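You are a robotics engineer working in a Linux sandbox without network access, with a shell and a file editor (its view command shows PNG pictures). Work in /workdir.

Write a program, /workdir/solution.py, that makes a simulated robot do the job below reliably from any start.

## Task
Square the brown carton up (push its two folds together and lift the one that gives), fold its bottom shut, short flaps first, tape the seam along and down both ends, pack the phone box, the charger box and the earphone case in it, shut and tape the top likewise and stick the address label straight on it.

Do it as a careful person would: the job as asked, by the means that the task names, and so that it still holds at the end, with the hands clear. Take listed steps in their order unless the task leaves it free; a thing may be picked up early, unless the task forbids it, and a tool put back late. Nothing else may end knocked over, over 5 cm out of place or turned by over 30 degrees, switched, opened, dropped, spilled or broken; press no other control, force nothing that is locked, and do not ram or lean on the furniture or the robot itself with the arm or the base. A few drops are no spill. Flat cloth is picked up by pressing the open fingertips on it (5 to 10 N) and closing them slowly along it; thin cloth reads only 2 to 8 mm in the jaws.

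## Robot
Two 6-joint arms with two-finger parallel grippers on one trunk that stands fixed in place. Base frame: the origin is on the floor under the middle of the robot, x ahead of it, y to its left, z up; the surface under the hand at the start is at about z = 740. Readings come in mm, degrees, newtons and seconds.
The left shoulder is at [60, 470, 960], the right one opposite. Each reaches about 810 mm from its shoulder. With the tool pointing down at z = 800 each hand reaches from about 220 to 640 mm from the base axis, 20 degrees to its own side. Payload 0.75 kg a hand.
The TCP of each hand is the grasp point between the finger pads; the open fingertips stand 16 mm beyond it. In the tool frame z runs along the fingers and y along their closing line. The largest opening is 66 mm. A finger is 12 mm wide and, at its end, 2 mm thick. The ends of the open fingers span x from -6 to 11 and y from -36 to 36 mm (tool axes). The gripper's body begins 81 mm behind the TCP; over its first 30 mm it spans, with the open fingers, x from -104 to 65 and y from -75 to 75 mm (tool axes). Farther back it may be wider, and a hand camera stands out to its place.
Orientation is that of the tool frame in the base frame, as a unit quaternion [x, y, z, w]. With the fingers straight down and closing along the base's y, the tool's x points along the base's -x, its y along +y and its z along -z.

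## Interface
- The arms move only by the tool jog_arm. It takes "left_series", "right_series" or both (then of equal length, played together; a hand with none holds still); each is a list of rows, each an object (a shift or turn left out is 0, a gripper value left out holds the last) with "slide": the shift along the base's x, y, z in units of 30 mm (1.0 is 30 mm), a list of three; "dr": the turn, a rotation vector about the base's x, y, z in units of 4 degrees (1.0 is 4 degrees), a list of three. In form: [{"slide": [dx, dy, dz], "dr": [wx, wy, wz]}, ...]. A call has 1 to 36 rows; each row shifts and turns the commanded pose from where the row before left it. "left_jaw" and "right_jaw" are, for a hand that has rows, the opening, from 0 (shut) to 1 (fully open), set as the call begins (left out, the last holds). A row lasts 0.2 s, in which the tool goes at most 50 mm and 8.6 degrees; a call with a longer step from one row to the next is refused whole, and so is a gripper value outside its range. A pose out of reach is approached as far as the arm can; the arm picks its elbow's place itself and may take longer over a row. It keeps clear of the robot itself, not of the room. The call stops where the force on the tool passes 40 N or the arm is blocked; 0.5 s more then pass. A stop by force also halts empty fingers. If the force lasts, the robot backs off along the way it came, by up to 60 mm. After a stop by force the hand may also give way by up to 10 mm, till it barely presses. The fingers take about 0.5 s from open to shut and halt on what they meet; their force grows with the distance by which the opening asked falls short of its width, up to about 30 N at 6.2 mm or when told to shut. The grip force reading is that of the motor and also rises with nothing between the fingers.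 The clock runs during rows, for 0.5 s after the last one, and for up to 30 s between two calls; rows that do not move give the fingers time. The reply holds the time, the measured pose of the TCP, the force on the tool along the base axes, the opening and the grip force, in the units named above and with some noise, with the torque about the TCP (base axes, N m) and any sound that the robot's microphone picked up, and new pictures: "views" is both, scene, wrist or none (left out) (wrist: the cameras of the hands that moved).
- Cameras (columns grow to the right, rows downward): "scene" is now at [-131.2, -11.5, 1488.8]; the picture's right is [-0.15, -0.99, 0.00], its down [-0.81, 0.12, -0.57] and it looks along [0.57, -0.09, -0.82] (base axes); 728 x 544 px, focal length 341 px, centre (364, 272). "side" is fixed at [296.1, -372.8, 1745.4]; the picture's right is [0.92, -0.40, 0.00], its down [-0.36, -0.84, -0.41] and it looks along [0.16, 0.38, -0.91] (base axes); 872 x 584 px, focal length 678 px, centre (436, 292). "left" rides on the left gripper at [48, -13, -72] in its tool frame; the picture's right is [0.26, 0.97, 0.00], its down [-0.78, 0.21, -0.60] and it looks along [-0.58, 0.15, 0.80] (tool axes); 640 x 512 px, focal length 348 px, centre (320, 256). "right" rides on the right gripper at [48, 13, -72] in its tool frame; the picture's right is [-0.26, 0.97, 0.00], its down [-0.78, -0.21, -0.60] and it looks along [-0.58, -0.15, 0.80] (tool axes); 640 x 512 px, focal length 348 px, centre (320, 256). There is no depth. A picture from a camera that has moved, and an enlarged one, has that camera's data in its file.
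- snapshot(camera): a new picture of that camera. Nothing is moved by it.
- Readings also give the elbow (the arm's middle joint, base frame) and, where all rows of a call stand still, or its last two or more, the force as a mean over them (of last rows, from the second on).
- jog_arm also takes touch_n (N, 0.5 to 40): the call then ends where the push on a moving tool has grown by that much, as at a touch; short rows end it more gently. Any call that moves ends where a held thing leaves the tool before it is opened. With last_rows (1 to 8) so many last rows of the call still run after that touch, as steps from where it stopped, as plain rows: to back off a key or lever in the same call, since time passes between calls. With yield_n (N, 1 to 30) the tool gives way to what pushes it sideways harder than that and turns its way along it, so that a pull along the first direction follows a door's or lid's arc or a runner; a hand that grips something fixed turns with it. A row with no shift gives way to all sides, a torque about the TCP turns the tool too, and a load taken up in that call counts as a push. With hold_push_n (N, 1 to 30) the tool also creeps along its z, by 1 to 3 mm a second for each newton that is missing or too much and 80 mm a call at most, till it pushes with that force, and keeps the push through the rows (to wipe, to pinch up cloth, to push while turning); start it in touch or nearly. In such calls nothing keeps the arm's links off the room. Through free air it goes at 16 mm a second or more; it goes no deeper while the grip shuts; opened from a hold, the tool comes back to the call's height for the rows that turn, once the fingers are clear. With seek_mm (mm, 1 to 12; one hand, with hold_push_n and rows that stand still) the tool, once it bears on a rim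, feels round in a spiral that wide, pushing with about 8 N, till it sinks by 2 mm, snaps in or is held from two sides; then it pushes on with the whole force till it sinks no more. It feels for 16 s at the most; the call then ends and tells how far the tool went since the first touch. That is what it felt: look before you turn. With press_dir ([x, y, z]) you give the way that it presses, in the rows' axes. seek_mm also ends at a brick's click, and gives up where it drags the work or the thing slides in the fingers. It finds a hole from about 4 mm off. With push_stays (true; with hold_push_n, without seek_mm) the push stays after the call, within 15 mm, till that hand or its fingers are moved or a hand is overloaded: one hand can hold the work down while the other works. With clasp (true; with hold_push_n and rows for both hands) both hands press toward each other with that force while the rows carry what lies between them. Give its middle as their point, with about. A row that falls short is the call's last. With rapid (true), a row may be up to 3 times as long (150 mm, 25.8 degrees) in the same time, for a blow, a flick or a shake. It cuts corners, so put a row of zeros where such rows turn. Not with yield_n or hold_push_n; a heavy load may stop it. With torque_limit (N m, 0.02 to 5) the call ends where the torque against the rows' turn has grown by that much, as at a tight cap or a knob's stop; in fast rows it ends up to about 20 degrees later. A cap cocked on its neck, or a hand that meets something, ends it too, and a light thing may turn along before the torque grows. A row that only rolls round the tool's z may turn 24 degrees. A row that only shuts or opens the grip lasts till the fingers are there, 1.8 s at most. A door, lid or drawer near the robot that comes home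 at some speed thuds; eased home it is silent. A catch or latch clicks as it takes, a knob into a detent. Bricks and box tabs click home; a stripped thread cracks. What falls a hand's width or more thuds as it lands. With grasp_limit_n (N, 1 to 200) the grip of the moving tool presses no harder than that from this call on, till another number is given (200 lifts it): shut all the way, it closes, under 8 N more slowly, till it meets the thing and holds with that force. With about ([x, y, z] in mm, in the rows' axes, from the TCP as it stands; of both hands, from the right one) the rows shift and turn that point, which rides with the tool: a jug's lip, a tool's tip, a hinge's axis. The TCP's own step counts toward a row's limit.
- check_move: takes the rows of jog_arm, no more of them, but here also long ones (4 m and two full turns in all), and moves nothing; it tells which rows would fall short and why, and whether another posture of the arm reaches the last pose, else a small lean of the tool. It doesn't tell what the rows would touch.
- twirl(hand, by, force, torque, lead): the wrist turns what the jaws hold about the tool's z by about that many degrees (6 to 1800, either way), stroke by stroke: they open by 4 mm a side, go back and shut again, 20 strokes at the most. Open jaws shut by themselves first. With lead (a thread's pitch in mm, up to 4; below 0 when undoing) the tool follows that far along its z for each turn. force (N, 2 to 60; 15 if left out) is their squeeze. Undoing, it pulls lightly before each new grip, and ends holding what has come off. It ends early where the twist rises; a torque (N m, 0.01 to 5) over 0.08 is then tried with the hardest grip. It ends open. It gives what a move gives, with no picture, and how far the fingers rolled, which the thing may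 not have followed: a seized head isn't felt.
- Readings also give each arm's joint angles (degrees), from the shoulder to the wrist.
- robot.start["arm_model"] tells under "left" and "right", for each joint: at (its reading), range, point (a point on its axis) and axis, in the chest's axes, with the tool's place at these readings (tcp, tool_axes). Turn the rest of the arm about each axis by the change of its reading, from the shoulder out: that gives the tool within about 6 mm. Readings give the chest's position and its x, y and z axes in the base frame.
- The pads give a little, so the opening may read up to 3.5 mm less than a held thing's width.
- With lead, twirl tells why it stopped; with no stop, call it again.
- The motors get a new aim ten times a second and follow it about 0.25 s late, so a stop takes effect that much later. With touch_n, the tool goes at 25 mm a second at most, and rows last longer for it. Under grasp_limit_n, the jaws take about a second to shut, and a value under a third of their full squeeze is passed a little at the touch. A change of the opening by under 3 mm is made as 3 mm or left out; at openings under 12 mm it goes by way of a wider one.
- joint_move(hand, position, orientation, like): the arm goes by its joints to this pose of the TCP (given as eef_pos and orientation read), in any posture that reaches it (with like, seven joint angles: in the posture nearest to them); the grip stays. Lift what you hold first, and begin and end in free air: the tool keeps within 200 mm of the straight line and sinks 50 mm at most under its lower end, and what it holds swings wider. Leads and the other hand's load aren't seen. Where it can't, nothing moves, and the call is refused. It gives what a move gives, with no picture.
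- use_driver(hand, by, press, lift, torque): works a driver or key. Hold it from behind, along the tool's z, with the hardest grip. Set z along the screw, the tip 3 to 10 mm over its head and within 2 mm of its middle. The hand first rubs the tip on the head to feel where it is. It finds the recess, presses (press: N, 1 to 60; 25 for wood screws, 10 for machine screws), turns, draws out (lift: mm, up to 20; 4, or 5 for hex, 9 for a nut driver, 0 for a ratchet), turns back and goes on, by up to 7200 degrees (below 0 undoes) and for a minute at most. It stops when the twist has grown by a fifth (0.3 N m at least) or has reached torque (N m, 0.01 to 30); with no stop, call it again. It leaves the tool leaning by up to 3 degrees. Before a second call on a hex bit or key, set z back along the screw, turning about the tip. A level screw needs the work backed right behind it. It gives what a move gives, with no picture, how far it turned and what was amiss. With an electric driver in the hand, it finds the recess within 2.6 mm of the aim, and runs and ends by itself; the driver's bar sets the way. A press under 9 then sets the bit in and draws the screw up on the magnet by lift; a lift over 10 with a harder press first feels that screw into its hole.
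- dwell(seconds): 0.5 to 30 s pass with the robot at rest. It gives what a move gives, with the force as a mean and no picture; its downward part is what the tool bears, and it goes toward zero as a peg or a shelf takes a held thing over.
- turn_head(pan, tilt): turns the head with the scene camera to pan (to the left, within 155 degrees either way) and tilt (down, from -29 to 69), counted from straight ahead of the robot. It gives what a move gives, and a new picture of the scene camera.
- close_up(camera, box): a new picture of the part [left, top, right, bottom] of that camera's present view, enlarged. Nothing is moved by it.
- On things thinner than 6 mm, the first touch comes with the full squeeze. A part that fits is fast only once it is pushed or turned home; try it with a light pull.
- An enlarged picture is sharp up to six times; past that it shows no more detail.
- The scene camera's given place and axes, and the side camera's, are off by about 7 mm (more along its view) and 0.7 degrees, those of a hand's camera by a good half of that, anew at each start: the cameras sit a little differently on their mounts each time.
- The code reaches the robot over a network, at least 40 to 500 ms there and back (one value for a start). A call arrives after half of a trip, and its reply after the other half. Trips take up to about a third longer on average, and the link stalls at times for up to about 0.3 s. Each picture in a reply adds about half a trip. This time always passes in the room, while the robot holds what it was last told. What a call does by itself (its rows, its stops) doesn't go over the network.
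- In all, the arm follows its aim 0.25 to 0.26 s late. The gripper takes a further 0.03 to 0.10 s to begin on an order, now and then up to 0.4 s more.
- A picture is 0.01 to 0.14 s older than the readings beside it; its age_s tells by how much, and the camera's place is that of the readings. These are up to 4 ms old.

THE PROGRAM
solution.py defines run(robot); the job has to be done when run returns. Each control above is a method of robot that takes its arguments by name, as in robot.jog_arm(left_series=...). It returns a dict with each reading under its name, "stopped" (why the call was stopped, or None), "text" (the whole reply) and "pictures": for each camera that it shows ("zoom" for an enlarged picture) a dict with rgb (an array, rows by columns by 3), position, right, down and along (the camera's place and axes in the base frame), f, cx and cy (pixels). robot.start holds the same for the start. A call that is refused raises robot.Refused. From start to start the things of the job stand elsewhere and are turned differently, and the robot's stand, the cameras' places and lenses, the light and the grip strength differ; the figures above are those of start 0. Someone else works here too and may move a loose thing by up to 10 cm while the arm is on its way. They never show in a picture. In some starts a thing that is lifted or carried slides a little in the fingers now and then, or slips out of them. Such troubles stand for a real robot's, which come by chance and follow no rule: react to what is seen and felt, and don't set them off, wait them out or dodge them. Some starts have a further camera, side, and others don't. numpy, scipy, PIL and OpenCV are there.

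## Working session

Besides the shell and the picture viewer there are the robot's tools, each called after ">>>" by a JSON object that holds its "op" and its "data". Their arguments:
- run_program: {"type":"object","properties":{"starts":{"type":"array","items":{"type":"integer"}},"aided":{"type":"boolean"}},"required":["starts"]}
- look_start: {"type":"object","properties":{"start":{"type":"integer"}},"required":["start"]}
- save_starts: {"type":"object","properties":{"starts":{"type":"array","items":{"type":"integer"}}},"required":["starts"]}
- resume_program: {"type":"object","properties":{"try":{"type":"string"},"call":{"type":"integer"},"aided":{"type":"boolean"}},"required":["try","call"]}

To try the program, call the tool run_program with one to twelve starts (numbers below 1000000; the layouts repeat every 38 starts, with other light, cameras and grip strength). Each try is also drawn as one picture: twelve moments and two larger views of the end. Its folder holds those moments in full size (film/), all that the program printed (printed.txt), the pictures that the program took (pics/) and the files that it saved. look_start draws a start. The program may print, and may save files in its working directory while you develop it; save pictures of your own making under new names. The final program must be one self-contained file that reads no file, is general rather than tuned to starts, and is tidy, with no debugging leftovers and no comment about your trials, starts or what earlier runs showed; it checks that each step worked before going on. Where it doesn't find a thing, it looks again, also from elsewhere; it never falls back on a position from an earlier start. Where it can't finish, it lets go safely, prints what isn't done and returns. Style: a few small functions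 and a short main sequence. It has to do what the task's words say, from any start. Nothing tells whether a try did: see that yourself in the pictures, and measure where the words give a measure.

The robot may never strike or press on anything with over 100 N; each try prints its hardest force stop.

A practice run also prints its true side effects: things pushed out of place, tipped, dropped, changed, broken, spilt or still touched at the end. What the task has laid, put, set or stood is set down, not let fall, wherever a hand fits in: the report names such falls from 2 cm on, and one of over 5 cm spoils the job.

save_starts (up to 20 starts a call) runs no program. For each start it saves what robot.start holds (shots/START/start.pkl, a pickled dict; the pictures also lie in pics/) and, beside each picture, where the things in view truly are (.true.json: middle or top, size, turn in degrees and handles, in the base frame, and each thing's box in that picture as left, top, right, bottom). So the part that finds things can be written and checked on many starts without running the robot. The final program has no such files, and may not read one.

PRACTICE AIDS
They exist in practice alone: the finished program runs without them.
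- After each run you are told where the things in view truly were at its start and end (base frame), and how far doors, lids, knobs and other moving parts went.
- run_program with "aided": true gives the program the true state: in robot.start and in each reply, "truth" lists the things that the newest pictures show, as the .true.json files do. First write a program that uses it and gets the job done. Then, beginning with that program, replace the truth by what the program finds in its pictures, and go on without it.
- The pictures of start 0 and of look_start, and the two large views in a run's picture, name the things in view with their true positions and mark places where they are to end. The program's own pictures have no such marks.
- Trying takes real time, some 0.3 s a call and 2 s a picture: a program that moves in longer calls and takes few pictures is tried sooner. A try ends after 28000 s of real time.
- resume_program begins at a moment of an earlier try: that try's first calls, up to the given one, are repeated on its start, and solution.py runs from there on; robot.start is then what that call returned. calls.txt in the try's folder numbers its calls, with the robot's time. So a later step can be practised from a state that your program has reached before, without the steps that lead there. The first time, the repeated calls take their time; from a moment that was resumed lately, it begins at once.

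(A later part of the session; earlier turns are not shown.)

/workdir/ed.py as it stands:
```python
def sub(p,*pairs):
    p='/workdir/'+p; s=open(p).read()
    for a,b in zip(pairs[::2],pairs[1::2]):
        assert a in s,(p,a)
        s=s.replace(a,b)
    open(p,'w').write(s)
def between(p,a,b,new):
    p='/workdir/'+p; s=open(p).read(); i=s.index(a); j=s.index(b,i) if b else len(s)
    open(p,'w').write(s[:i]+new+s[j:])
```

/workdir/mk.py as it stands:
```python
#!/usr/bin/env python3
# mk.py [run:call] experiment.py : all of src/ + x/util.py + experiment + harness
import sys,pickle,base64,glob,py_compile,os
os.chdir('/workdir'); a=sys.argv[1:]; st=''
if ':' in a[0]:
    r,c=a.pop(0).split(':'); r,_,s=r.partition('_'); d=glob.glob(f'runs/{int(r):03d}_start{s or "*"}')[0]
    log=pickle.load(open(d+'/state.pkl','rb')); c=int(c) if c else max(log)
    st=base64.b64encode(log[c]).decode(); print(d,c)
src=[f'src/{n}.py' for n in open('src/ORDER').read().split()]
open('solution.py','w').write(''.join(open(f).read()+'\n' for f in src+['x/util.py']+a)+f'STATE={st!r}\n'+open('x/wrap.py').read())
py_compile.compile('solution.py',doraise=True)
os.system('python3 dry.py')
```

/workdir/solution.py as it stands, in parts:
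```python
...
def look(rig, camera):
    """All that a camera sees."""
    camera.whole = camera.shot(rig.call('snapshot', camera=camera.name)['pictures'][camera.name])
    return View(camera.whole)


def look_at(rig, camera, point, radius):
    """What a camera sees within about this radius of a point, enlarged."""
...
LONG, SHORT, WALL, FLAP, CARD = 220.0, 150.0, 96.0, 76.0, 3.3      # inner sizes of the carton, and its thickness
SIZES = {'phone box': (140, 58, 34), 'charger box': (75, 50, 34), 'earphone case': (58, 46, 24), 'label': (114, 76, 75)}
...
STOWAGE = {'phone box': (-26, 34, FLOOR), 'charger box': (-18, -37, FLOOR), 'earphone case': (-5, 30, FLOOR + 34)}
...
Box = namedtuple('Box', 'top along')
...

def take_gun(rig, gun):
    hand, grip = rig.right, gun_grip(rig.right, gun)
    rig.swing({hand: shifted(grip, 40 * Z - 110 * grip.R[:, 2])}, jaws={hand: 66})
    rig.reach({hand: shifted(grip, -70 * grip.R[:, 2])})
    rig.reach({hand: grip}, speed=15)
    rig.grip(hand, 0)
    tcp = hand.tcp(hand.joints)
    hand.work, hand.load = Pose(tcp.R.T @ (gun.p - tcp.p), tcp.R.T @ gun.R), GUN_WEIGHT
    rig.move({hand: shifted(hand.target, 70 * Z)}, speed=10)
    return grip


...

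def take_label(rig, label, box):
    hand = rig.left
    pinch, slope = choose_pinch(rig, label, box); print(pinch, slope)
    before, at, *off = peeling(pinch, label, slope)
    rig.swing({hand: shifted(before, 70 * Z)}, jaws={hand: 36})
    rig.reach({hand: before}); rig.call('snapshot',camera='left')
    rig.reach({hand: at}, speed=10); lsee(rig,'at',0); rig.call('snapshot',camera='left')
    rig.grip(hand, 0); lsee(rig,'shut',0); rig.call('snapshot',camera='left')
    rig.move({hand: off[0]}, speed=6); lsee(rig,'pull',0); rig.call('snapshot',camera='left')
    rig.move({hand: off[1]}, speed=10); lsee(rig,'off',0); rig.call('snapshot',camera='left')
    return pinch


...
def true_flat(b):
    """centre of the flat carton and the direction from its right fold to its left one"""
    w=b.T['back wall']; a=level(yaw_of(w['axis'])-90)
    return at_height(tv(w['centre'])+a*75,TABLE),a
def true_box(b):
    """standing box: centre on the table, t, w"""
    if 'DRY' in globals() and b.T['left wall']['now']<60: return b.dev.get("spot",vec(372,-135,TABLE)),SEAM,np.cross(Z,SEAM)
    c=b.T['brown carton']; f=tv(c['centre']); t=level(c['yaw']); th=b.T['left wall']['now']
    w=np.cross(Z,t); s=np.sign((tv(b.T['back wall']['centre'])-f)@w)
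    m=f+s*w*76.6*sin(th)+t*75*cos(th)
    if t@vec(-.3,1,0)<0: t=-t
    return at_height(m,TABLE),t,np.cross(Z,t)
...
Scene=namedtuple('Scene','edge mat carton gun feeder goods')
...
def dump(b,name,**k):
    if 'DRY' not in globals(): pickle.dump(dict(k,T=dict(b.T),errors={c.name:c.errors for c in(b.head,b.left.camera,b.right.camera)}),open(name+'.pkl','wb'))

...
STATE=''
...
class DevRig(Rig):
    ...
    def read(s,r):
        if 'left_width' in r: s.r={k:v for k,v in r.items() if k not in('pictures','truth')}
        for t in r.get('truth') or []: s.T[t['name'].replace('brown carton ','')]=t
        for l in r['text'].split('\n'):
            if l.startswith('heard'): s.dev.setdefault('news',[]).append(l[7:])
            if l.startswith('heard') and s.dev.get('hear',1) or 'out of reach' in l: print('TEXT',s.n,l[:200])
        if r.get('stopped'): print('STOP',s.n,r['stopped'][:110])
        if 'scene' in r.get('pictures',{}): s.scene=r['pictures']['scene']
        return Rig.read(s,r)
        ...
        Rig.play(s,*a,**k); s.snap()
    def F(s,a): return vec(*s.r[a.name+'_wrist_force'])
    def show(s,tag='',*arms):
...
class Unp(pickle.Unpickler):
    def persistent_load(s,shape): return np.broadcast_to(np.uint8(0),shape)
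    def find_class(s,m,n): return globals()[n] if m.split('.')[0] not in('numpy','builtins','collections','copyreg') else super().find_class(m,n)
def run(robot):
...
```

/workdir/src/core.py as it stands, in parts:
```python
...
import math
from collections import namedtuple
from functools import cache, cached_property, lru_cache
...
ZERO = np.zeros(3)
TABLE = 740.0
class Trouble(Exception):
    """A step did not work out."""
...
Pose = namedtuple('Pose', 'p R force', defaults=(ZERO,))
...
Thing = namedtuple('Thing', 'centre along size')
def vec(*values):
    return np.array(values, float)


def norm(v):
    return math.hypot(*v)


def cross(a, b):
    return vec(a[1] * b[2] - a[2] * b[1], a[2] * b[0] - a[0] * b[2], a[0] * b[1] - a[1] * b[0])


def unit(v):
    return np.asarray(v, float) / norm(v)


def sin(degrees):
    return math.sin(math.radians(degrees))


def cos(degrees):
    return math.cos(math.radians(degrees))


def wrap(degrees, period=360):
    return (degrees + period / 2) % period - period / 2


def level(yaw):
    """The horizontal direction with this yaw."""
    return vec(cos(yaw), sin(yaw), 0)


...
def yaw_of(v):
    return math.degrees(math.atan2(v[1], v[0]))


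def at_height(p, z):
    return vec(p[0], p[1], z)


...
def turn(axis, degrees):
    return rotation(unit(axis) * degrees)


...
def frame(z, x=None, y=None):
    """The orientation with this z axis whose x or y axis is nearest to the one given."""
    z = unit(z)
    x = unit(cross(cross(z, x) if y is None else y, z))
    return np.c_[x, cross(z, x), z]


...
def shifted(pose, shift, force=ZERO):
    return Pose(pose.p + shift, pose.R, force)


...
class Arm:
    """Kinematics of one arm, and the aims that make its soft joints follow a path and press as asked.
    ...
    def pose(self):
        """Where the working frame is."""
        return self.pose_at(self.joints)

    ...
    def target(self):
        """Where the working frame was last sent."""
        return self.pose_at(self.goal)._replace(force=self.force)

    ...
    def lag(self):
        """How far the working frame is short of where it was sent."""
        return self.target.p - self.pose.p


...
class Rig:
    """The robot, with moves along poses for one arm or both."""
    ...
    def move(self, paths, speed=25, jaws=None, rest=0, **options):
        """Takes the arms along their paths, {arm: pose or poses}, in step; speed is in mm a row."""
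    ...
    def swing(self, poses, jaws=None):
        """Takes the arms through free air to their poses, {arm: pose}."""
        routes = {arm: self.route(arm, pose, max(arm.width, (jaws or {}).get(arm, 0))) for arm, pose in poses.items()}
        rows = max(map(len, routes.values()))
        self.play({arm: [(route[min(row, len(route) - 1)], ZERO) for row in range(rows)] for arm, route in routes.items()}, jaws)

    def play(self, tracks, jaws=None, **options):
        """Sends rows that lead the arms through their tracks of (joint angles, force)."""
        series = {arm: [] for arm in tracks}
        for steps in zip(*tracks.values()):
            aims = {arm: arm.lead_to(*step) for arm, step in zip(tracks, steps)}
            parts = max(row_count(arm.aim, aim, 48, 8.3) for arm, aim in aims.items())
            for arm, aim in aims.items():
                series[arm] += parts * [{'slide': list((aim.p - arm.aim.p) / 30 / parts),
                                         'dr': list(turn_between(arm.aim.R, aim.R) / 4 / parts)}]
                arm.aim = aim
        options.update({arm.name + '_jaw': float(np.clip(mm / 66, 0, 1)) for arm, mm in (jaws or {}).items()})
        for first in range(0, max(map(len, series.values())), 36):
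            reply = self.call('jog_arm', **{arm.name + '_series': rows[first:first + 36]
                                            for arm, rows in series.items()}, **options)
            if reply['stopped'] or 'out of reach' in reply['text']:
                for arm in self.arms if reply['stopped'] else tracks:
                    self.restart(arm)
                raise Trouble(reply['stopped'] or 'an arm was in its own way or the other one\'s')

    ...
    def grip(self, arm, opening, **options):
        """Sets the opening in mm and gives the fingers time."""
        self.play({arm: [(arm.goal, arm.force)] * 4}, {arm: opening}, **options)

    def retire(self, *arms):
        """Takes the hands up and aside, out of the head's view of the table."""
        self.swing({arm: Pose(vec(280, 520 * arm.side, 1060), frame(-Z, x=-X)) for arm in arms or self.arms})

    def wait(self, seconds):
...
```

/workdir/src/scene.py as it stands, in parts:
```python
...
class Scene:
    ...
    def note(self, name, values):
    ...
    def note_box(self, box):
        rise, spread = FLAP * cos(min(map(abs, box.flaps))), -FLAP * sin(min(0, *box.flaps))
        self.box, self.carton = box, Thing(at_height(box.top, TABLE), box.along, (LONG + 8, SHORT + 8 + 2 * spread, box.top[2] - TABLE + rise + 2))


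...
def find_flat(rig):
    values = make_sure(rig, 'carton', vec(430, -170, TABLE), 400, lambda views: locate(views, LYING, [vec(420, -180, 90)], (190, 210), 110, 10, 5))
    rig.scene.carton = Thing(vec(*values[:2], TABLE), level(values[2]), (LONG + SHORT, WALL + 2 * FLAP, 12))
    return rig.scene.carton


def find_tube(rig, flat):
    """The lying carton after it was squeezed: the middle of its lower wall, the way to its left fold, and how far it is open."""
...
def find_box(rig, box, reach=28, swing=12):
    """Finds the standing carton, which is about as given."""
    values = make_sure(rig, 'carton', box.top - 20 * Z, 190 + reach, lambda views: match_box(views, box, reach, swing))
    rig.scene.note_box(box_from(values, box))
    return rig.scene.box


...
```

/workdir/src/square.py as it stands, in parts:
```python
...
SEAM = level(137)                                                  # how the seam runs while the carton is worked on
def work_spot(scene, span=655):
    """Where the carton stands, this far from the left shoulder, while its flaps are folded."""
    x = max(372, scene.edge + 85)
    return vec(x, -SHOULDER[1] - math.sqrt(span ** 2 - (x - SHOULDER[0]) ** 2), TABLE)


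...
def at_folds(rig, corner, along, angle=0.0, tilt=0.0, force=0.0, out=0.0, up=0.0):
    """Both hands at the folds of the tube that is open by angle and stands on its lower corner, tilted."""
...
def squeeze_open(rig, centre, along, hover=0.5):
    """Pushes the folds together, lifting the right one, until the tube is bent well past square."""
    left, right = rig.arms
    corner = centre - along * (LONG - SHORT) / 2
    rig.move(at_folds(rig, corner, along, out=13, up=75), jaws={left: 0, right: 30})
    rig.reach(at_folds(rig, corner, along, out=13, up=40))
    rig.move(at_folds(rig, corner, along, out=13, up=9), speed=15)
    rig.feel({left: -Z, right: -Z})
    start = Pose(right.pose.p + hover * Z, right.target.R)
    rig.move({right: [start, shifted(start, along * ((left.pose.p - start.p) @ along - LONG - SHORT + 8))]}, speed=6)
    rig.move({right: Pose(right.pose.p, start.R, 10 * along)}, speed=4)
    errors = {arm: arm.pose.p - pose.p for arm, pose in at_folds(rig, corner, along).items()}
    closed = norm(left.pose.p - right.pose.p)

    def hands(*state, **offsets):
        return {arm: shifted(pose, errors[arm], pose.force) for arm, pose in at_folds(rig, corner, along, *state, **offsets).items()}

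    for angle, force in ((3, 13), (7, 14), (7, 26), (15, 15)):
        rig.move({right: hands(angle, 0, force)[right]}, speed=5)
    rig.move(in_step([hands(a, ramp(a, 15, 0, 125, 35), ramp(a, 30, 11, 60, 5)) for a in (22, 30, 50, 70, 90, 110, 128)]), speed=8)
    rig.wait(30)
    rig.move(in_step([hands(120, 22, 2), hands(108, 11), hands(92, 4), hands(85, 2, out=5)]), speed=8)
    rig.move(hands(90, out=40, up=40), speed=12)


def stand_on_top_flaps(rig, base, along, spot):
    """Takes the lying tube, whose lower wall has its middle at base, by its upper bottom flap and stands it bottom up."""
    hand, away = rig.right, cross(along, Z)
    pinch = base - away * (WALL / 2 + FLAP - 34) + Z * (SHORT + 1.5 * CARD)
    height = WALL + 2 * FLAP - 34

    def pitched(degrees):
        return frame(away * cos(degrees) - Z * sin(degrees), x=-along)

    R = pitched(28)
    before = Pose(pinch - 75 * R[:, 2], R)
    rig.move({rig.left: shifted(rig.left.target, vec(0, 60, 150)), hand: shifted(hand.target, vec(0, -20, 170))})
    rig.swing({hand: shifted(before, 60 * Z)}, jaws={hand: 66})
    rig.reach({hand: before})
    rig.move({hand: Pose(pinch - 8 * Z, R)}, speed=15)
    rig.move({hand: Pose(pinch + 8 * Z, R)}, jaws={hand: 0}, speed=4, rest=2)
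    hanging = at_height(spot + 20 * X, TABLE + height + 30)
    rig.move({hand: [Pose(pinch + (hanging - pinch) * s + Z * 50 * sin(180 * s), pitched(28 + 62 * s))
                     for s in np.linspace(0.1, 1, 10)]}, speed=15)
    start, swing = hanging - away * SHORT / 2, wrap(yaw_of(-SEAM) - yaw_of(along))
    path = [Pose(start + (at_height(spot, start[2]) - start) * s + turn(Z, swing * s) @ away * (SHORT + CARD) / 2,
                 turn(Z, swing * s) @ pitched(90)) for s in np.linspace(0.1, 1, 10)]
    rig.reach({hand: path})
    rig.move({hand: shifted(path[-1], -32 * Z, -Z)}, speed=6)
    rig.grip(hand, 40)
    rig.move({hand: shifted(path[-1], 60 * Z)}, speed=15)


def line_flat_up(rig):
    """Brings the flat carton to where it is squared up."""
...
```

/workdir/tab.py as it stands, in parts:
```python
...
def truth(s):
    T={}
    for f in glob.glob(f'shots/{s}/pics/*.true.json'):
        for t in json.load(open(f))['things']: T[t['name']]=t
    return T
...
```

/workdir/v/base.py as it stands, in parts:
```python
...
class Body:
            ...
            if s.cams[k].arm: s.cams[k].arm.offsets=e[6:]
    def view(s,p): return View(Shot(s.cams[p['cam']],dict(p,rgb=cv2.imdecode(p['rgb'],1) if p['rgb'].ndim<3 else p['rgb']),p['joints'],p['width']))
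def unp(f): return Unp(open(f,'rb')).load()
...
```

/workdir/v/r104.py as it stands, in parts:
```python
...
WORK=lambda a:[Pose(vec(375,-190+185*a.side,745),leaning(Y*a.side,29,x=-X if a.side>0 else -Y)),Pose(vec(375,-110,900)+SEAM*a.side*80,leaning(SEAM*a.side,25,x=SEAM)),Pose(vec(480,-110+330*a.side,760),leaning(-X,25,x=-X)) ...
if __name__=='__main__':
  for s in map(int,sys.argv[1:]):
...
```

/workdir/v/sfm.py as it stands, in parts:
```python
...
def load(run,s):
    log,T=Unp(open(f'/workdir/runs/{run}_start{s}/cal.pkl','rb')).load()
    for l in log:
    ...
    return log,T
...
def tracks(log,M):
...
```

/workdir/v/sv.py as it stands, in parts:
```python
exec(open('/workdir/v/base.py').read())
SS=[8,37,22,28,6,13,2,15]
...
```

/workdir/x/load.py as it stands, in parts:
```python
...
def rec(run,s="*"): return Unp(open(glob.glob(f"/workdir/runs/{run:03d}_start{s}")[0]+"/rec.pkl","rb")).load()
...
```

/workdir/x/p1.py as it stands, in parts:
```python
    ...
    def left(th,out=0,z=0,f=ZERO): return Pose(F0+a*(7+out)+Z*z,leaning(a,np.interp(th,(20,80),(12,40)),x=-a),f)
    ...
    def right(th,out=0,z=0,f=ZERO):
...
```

```bash
cd /workdir; df -h . | tail -1; du -sh runs; cat > x/util.py <<'E'
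from scipy.optimize import least_squares
import pickle,base64,traceback,sys,io,time
DEV=[]
def tv(x): return np.array(x,float)
def fmt(x):
    if isinstance(x,(np.ndarray,tuple,list)): return '['+' '.join(fmt(v) for v in x)+']'
    return str(round(x)) if isinstance(x,(float,np.floating)) else str(x)
def pr(*a): print(' '.join(map(fmt,a)))
def true_flat(b):
    w=b.T['back wall']; a=level(yaw_of(w['axis'])-90)
    return at_height(tv(w['centre'])+a*75,TABLE),a
def true_box(b):
    c=b.T['brown carton']; f=tv(c['centre']); t=level(c['yaw']); th=b.T['left wall']['now']
    w=cross(Z,t); s=np.sign((tv(b.T['back wall']['centre'])-f)@w)
    m=f+s*w*76.6*sin(th)+t*75*cos(th)
    if t@(b.scene.box.along if b.scene.box else vec(-.3,1,0))<0: t=-t
    return at_height(m,TABLE),t,cross(Z,t)
def true_flaps(b):
    c,t,w=true_box(b); end='bottom' if b.T['left bottom flap']['pivot'][2]>b.T['left top flap']['pivot'][2] else 'top'
    F=[b.T[f'{h} {end} flap'] for h in('left','right','front','back') if f'{h} {end} flap' in b.T]
    return [max(F,key=lambda f:unit(at_height(tv(f['pivot'])-c,0))@d)['now'] for d in(t,w,-t,-w)]
def flaps(b,tag='',*a):
    if 'DRY' in globals() or not b.T: return
    c,t,w=true_box(b); pr(' ',b.n,tag,true_flaps(b),'th',b.T['left wall']['now'],(c+b.gauge)[:2],yaw_of(t),*[x for a in b.arms if a.pose.p[2]<1000 for x in(a.name[0],np.c_[t,w,Z].T@a.lag(),norm(b.F(a)))])
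TN={'label':'address label','tape gun':'blue tape gun'}
def true_thing(T,k):
    t=T[TN.get(k,k)]; L,W,H=t['size']; return Thing(at_height(t['centre'],TABLE),level(t['yaw']+90*(W>L)),SIZES.get(k))
def true_scene(T):
    class B: pass
    B.T=T; lead=T.get('yellow test lead',{'centre':[325,386]})['centre']; s=Scene(); s.edge,s.mat=max(235,lead[0]-90),lead[1]-121
    s.goods={k:true_thing(T,k) for k in STOWAGE}; s.label=true_thing(T,'label'); s.carton=Thing(*true_flat(B),(370,248,12))
    g=T.get('blue tape gun',{'centre':[470,-500,769],'yaw':0}); G=turn(Z,g['yaw']); s.gun=Pose(tv(g['centre'])+G@vec(141.5,-50.5,0),G)
    return s
def true_gun(b,G0):
    t=b.T['blue tape gun']; c=tv(t['centre']); h=tv(t['handles'][0])
    def res(w):
        G=Rotation.from_rotvec(w).as_matrix()@G0; hz=math.hypot(G[0,0],G[1,0])
        return np.r_[c+G@vec(-93.8,-16.9,0)-h,2*(math.degrees(math.acos(np.clip(G[2,2],-1,1)))-t['tilt']),2*hz*wrap(yaw_of(G[:,0])-t['yaw']),w*10]
    G=Rotation.from_rotvec(least_squares(res,np.zeros(3)).x).as_matrix()@G0
    return Pose(c+G@vec(141.5,-50.5,0)+b.gauge,G)
def gsee(b,tag,box,end=None):
    if 'DRY' in globals() or not b.T: return
    h=b.right; g=true_gun(b,h.pose.R); t=box.along; B=np.c_[t,cross(Z,t),Z]; c,t2,_=true_box(b); c=c+b.gauge
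    pr(' ',b.n,tag,'r',B.T@(g.p-at_height(c,box.top[2]+2)),'al',yaw_of((-g.R[2,0],-g.R[:,0]@t)),'e',B.T@(g.p-h.pose.p),'lag',B.T@h.lag(),'box',(B.T@(c-box.top))[:2],' '.join(b.dev.pop('news',[])))
def fsee(b,tag):
    if 'DRY' in globals() or not b.T: return
    c=b.T['brown carton']; pr(' ',b.n,tag,tv(c['centre']),c['yaw'],c['tilt'],*[x for a in b.arms for x in (a.name[0],a.lag(),b.F(a),a.width)])
def psee(b,tag,name,box,arm):
    if 'DRY' in globals() or not b.T: return
    g=b.T[name]; c,t,w=true_box(b); B=np.c_[t,-w,Z]
    pr(' ',b.n,tag,name[:5],B.T@(tv(g['centre'])-c+TABLE*Z),'tilt',g['tilt'],'box',(B.T@(c+b.gauge-box.top))[:2],true_flaps(b),'lag',B.T@arm.lag(),arm.width)
def lsee(b,tag,zoom=True):
    if 'DRY' in globals() or not b.T: return
    t=b.T['address label']; L=b.left
    pr(' ',b.n,tag,tv(t['centre'])+b.gauge,t['yaw'],t['tilt'],t['foot_top_z'],'tip',L.pose.p,'lag',L.lag(),L.width,*b.dev.pop('news',[]))
def pack(v):
    s=v.shot; return dict(s.picture,rgb=cv2.imencode('.png',v.rgb)[1],cam=s.camera.name,joints=s.joints,width=s.width,limbs=s.limbs)
def keep(b,tag,views,**k):
    if 'DRY' not in globals(): pickle.dump(dict(k,views=[pack(v) for v in views],T=dict(b.T),gauge=b.gauge,errors={c.name:c.errors for c in(b.head,b.left.camera,b.right.camera)}),open(f'v{b.n:03d}_{tag}.pkl','wb'))
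def hook(f):
    name=f.__name__[1:]; old=globals()[name]; globals()[name]=lambda *a,**k:f(old,*a,**k)
if 'DRY' not in globals():
    @hook
    def _refine(old,views,*a,**k):
        m=old(views,*a,**k); b=DEV[0]
        if b.last is None or b.last[0] is not views or m.score>b.last[1].score or len(m.values)==8: b.last=views,m
        return m
    def thing_err(b,k):
        s=b.scene; t=s.label if k=='label' else s.goods.get(k) or Thing(s.gun.p-s.gun.R@vec(141.5,-50.5,0),s.gun.R[:,0],0)
        if TN.get(k,k) not in b.T: return ''
        g=true_thing(b.T,k); e=at_height(t.centre-g.centre,0)
        if k=='phone box' and not b.gauge.any(): b.gauge=e; pr('gauge',e)
        return np.r_[(e-b.gauge)[:2],wrap(yaw_of(t.along)-yaw_of(g.along),180)]
    @hook
    def _find(old,b,k,near=None):
        try: old(b,k,near)
        except Trouble: keep(b,k[:4],b.last[0]); raise
        e=thing_err(b,k); vs,m=b.last
        if len(e) and abs(e).max()>4 or len(vs)>1 or m.score<SURE[k]+.06: pr(b.n,'find',k,e,m.score*100,len(vs)); keep(b,k[:4],vs)
    @hook
    def _confirm(old,b,arm,k,*a):
        r=old(b,arm,k,*a); pr(b.n,'confirm',k[:4],arm.name[0],r,thing_err(b,k),b.last[1].score*100); keep(b,'c'+k[:4],b.last[0],args=a); return r
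    @hook
    def _find_flat(old,b):
        f=old(b); pr(b.n,'flat',f.centre[:2],yaw_of(f.along),b.last[1].score*100,*(['e',(f.centre-true_flat(b)[0]-b.gauge)[:2],wrap(yaw_of(f.along)-yaw_of(true_flat(b)[1]))] if b.T else [])); return f
    @hook
    def _find_tube(old,b,flat):
        try: r=old(b,flat)
        finally: keep(b,'tube',b.last[0],args=(flat,))
        c=b.T.get('brown carton'); pr(b.n,'tube',r[0][:2],yaw_of(r[1]),r[2],b.last[1].score*100,*(['true',(c['centre']+b.gauge)[:2],c['yaw']+180,b.T['left wall']['now']] if c else [])); return r
    @hook
    def _match_box(old,views,box,*a,**k):
        m=old(views,box,*a,**k); b=DEV[0]; v=m.values; keep(b,'box',views,args=(box,*a)); e=[]
        if b.T: c,t,w=true_box(b); e=['e',(v[:2]-(c+b.gauge)[:2]),wrap(v[2]-yaw_of(t)),'th',b.T['left wall']['now'],v[4:]-true_flaps(b)]
        pr(b.n,'box',v[:2],v[2],v[3],v[4:],m.score*100,*e); return m
def steps_of(b,*fs):
    for f in fs:
        if 'DRY' not in globals(): print(f'== {b.n} {f.__name__} {b.r["time"]:.0f}s')
        f(b)
E
cat > x/wrap.py <<'E'
np.set_printoptions(precision=1,suppress=True,linewidth=220)
class DevRig(Rig):
    def __init__(s,robot):
        s.T={}; s.n=0; s.log={}; s.rec=[]; s.dev={}; s.gauge=ZERO; s.last=None
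        Rig.__init__(s,robot)
    def read(s,r):
        if 'left_width' in r: s.r={k:v for k,v in r.items() if k not in('pictures','truth')}
        for t in r.get('truth') or []: s.T[t['name'].replace('brown carton ','')]=t
        for l in r['text'].split('\n'):
            if l.startswith('heard'): s.dev.setdefault('news',[]).append(l[7:])
            if l.startswith('heard') and 'rip' not in l or 'out of reach' in l: print('TEXT',s.n,l[:200])
        if r.get('stopped'): print('STOP',s.n,r['stopped'][:110])
        return Rig.read(s,r)
    def snap(s):
        f=io.BytesIO(); Pk(f).dump({a:v for a,v in s.__dict__.items() if a not in('robot','log','rec','last')}); s.log[s.n]=f.getvalue()
    def call(s,c,**k):
        if c!='jog_arm': s.snap()
        s.n+=1; r=Rig.call(s,c,**k)
        s.rec.append((s.n,[(a.goal,a.joints,a.aim,a.force,a.way,a.leads) for a in s.arms]))
        return r
    def play(s,*a,**k):
        s.snap(); Rig.play(s,*a,**k)
    def F(s,a): return vec(*s.r[a.name+'_wrist_force'])
    def show(s,tag='',*arms):
        if 'DRY' not in globals(): pr(' ',s.n,tag,*[x for a in arms or s.arms for x in(a.name[0],a.pose.p,'lag',a.lag(),s.F(a),a.width)])
    def zoom(s,P,h): 
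        if 'DRY' not in globals(): look_at(s,s.head,P,h)
class Pk(pickle.Pickler):
    def persistent_id(s,o): return o.shape if isinstance(o,np.ndarray) and o.ndim==3 and o.size>1e5 else None
class Unp(pickle.Unpickler):
    def persistent_load(s,shape): return np.broadcast_to(np.uint8(0),shape)
    def find_class(s,m,n): return globals()[n] if m.split('.')[0] not in('numpy','builtins','collections','copyreg') else super().find_class(m,n)
def run(robot):
    import types
    sys.modules.setdefault(Arm.__module__,types.ModuleType(Arm.__module__))
    for k,v in list(globals().items()):
        if isinstance(v,type) and v.__module__==Arm.__module__: setattr(sys.modules[Arm.__module__],k,v)
    b=DevRig(robot); DEV[:]=[b]
    if STATE: b.__dict__.update(Unp(io.BytesIO(base64.b64decode(STATE))).load())
    try: main(b)
    except Exception as e:
        if 'DRY' in globals(): raise
        print('FAIL',b.n,repr(e),' < '.join(f'{f.name}:{f.lineno}' for f in traceback.extract_tb(e.__traceback__)[:0:-1] if f.name not in('<lambda>','play','call','steps_of'))); b.show('end')
    if 'DRY' not in globals(): b.snap(); pickle.dump(b.log,open('state.pkl','wb')); pickle.dump(b.rec,open('rec.pkl','wb'))
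E
cat > dry.py <<'E'
#!/usr/bin/env python3
"""kinematic dry run of solution.py (ideal arms, ideal perception): dry.py [layouts]"""
import sys,io,contextlib,pickle,os,traceback
os.chdir('/workdir'); sys.path.insert(0,'.'); from tab import truth
G={'__name__':'sol','DRY':True}; exec(compile(open('solution.py').read(),'solution.py','exec'),G); globals().update({k:v for k,v in G.items() if k[0]!='_'})
exec(open('x/fake.py').read())
play=Rig.play; warn={}
def fake(s,tracks,jaws=None,**k):
    for arm,t in tracks.items():
        Q=np.array([q for q,f in t])
        if Q[:,4].min()<11 or Q[:,2].min()<44 or abs(Q[:,[3,5]]).max()>163:
            f=sys._getframe()
            while f.f_code.co_name in('fake','play','move','swing','reach','grip','settle','feel','retire','go','roll'): f=f.f_back
            warn.setdefault(f'{arm.name[0]} {f.f_code.co_name}',f'{Q[:,2].min():.0f}/{Q[:,4].min():.0f}/{abs(Q[:,[3,5]]).max():.0f}')
    play(s,tracks,jaws,**k)
    for arm in s.arms: arm.joints=arm.goal
    for arm,w in (jaws or {}).items():
        arm.width=min(w,66); f=sys._getframe()
        while f and f.f_code.co_name not in('take','take_gun','take_label'): f=f.f_back
        if f and not w: arm.width=f.f_locals.get('width',21 if 'gun' in f.f_code.co_name else 0)
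Rig.play=fake
for n in map(int,sys.argv[1:] or [25]):
    d=pickle.load(open(f'shots/{n}/start.pkl','rb')); T={k.replace('brown carton ',''):v for k,v in truth(n).items()}; warn.clear()
    if 'back wall' not in T: c=T['brown carton']; T['back wall']={'axis':level(c['yaw']-90),'centre':tv(c['centre'])+150*level(c['yaw'])}
    W.clear(); W['scene']=true_scene(T)
    class Fake:
        class Refused(Exception): pass
        start=d
        def __getattr__(s,n): return lambda **k: dict(stopped=None,text='',pictures=dict(d['pictures'],zoom=d['pictures']['scene']))
    try: run(Fake()); r='ok'
    except Exception as e: r=repr(e)+' '+' < '.join(f'{f.name}:{f.lineno}' for f in traceback.extract_tb(e.__traceback__)[:2:-1] if f.name not in('<lambda>','steps_of'))
    print('dry',n,r,DEV[0].n,*[f'({k} {v})' for k,v in warn.items()],flush=True)
E
cat > x/fake.py <<'E'
W={}
def stub(f): G[f.__name__[1:]]=f
@stub
def _calibrate(b): pass
@stub
def _survey(b): b.retire(); b.scene=W['scene']
@stub
def _find(b,k,near=None):
    if k in W: b.scene.note(k,(*W[k].centre[:2],yaw_of(W[k].along)+90*(W[k].size[0]<W[k].size[1])))
@stub
def _confirm(*a): return True
@hook
def _put_down(old,b,k,grip): W[k]=grip.good; old(b,k,grip)
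@hook
def _drag_points(old,b,stops): W['flat']=stops[-1]; return old(b,stops)
@stub
def _find_flat(b):
    if 'flat' in W: b.scene.carton=Thing(*W['flat'],(370,248,12))
    return b.scene.carton
@stub
def _find_tube(b,flat): return flat.centre+flat.along*75,flat.along,92
@stub
def _find_box(b,box,*a,**k): b.scene.note_box(box); return box
E
python3 - <<'E'
import sys; sys.path.insert(0,'/workdir')
from ed import *
sub('src/core.py','''        self.swing({arm: Pose(vec(280, 520 * arm.side, 1060), frame(-Z, x=-X)) for arm in arms or self.arms})
''','''        homes = {arm: Pose(vec(280, 520 * arm.side, 1060), frame(-Z, x=-X)) for arm in arms or self.arms}
        away = {arm: home for arm, home in homes.items() if norm(arm.target.p - home.p) > 5}
        if away:
            self.swing(away)
''')
sub('src/square.py',"    rig.move(at_folds(rig, corner, along, out=13, up=75), jaws={left: 0, right: 30})","    rig.swing(at_folds(rig, corner, along, out=13, up=90), jaws={left: 0, right: 30})",
"    rig.move(hands(90, out=40, up=40), speed=12)\n","    rig.move(hands(90, out=40, up=40), speed=12)\n    rig.move({arm: shifted(arm.target, vec(0, 50 * arm.side, 150)) for arm in rig.arms})\n    rig.retire()\n",
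"    rig.move({rig.left: shifted(rig.left.target, vec(0, 60, 150)), hand: shifted(hand.target, vec(0, -20, 170))})\n","",
"    rig.move({hand: shifted(path[-1], 60 * Z)}, speed=15)\n","    rig.move({hand: shifted(path[-1], 60 * Z)}, speed=15)\n    return Box(at_height(spot, TABLE + FLAP + WALL), SEAM)\n")
open('/workdir/src/square.py','a').write('''

def square_up(rig):
    for _ in range(4):
        line_flat_up(rig)
        flat = rig.scene.carton
        squeeze_open(rig, flat.centre, flat.along)
        base, along, opening = find_tube(rig, flat)
        if opening > 75:
            break
        find_flat(rig)
    else:
        raise Trouble('the carton does not open')
    box = stand_on_top_flaps(rig, base, along, work_spot(rig.scene))
    rig.scene.note_box(box)
    rig.retire()
    find_box(rig, box, 60, 25)
''')
sub('v/base.py',"p['joints'],p['width']))","p['joints'],p['width'],p.get('limbs',[])))")
open('/workdir/v/base.py','a').write('''
def kept(run,s,pat):
    for f in sorted(glob.glob(f'/workdir/runs/{run}_start{s}/v{pat}.pkl')):
        d=unp(f); b=Body(d['errors']); b.T=d['T']; b.gauge=d['gauge']; b.args=d.get('args'); b.scene=Scene(); b.name=f.split('/')[-2][:3]+'_'+f.split('start')[-1][:-4]; yield b,[b.view(p) for p in d['views']]
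''')
E
cat > x/m1.py <<'E'
def main(b): steps_of(b,calibrate,survey,clear_the_way,line_flat_up,clear_the_way,square_up)
E
./mk.py x/m1.py; ./dry.py $(seq 0 37) | grep -v 'ok [0-9]*$'
```

```text
/dev/vda        252G  3.0G   79G   4% /
1.3G	runs
dry 25 ok 70 (l drag_flat 83/8/21) (r drag_flat 122/7/33)
dry 0 ok 70 (r drag_flat 130/7/0)
dry 1 ok 56 (r drag_flat 122/10/0) (l drag_flat 84/6/26)
dry 2 ok 56 (r drag_flat 122/10/0)
dry 3 ok 70 (r drag_flat 130/8/0) (l drag_flat 79/7/29)
dry 4 ok 42 (l drag_flat 91/7/31) (r drag_flat 115/6/19)
dry 5 ok 56 (l drag_flat 75/10/20) (r drag_flat 123/4/85)
dry 6 ok 70 (l drag_flat 94/10/0) (r drag_flat 126/10/0)
dry 7 ok 42 (l drag_flat 99/8/0) (r drag_flat 82/7/26)
dry 8 Trouble('the flat carton is out of reach') drag_flat:1029 < line_flat_up:1110 43
dry 9 ok 42 (l drag_flat 84/6/17) (r drag_flat 82/6/10)
dry 10 ok 42 (l drag_flat 99/8/0) (r drag_flat 130/7/0)
dry 11 ok 56 (r drag_flat 128/9/0) (l drag_flat 84/11/66)
dry 12 ok 70 (l drag_flat 94/11/0) (r drag_flat 121/6/8)
dry 13 ok 56 (r drag_flat 132/7/0) (l drag_flat 81/6/10)
dry 14 ok 70 (r drag_flat 124/10/0) (l drag_flat 92/10/0)
dry 15 ok 56 (r drag_flat 130/7/0)
dry 16 ok 56 (l drag_flat 87/5/11) (r drag_flat 110/7/32)
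dry 17 ok 56 (r drag_flat 130/7/0) (l drag_flat 82/6/25)
dry 18 ok 56 (r drag_flat 129/8/0) (l drag_flat 92/10/0)
dry 19 ok 56 (l drag_flat 102/6/0) (r stand_on_top_flaps 31/58/72)
dry 20 ok 56 (l drag_flat 89/9/50) (r drag_flat 114/6/17)
dry 21 ok 70 (l drag_flat 93/11/0) (r drag_flat 105/6/6)
dry 22 ok 70 (r drag_flat 123/10/0) (l drag_flat 70/6/3)
dry 23 ok 42 (r drag_flat 126/9/0) (l drag_flat 86/8/45)
dry 24 ok 70 (r drag_flat 125/10/0) (l drag_flat 81/10/60)
dry 25 ok 70 (l drag_flat 83/8/21) (r drag_flat 122/7/33)
dry 26 ok 56 (l drag_flat 57/10/56) (r drag_flat 100/9/52)
dry 27 ok 70 (r drag_flat 124/10/0) (l drag_flat 89/8/22)
dry 28 ok 70 (r drag_flat 123/11/0)
dry 29 ok 70 (l drag_flat 75/9/40) (r drag_flat 112/7/39)
dry 30 ok 70 (l drag_flat 83/6/21) (r drag_flat 122/7/39)
dry 31 ok 42 (r drag_flat 130/7/0) (l drag_flat 87/9/50)
dry 32 ok 56 (l drag_flat 86/8/3) (r drag_flat 119/5/110)
dry 33 ok 42 (l drag_flat 101/7/0) (r drag_flat 121/6/5)
dry 34 ok 84 (r take 73/11/9) (r drag_flat 123/10/0) (l drag_flat 70/6/3)
dry 35 ok 84 (l drag_flat 53/8/27) (r drag_flat 83/8/48)
dry 36 ok 70 (r drag_flat 124/10/0) (l drag_flat 86/9/51)
dry 37 ok 76 (r drag_flat 104/4/102)
```

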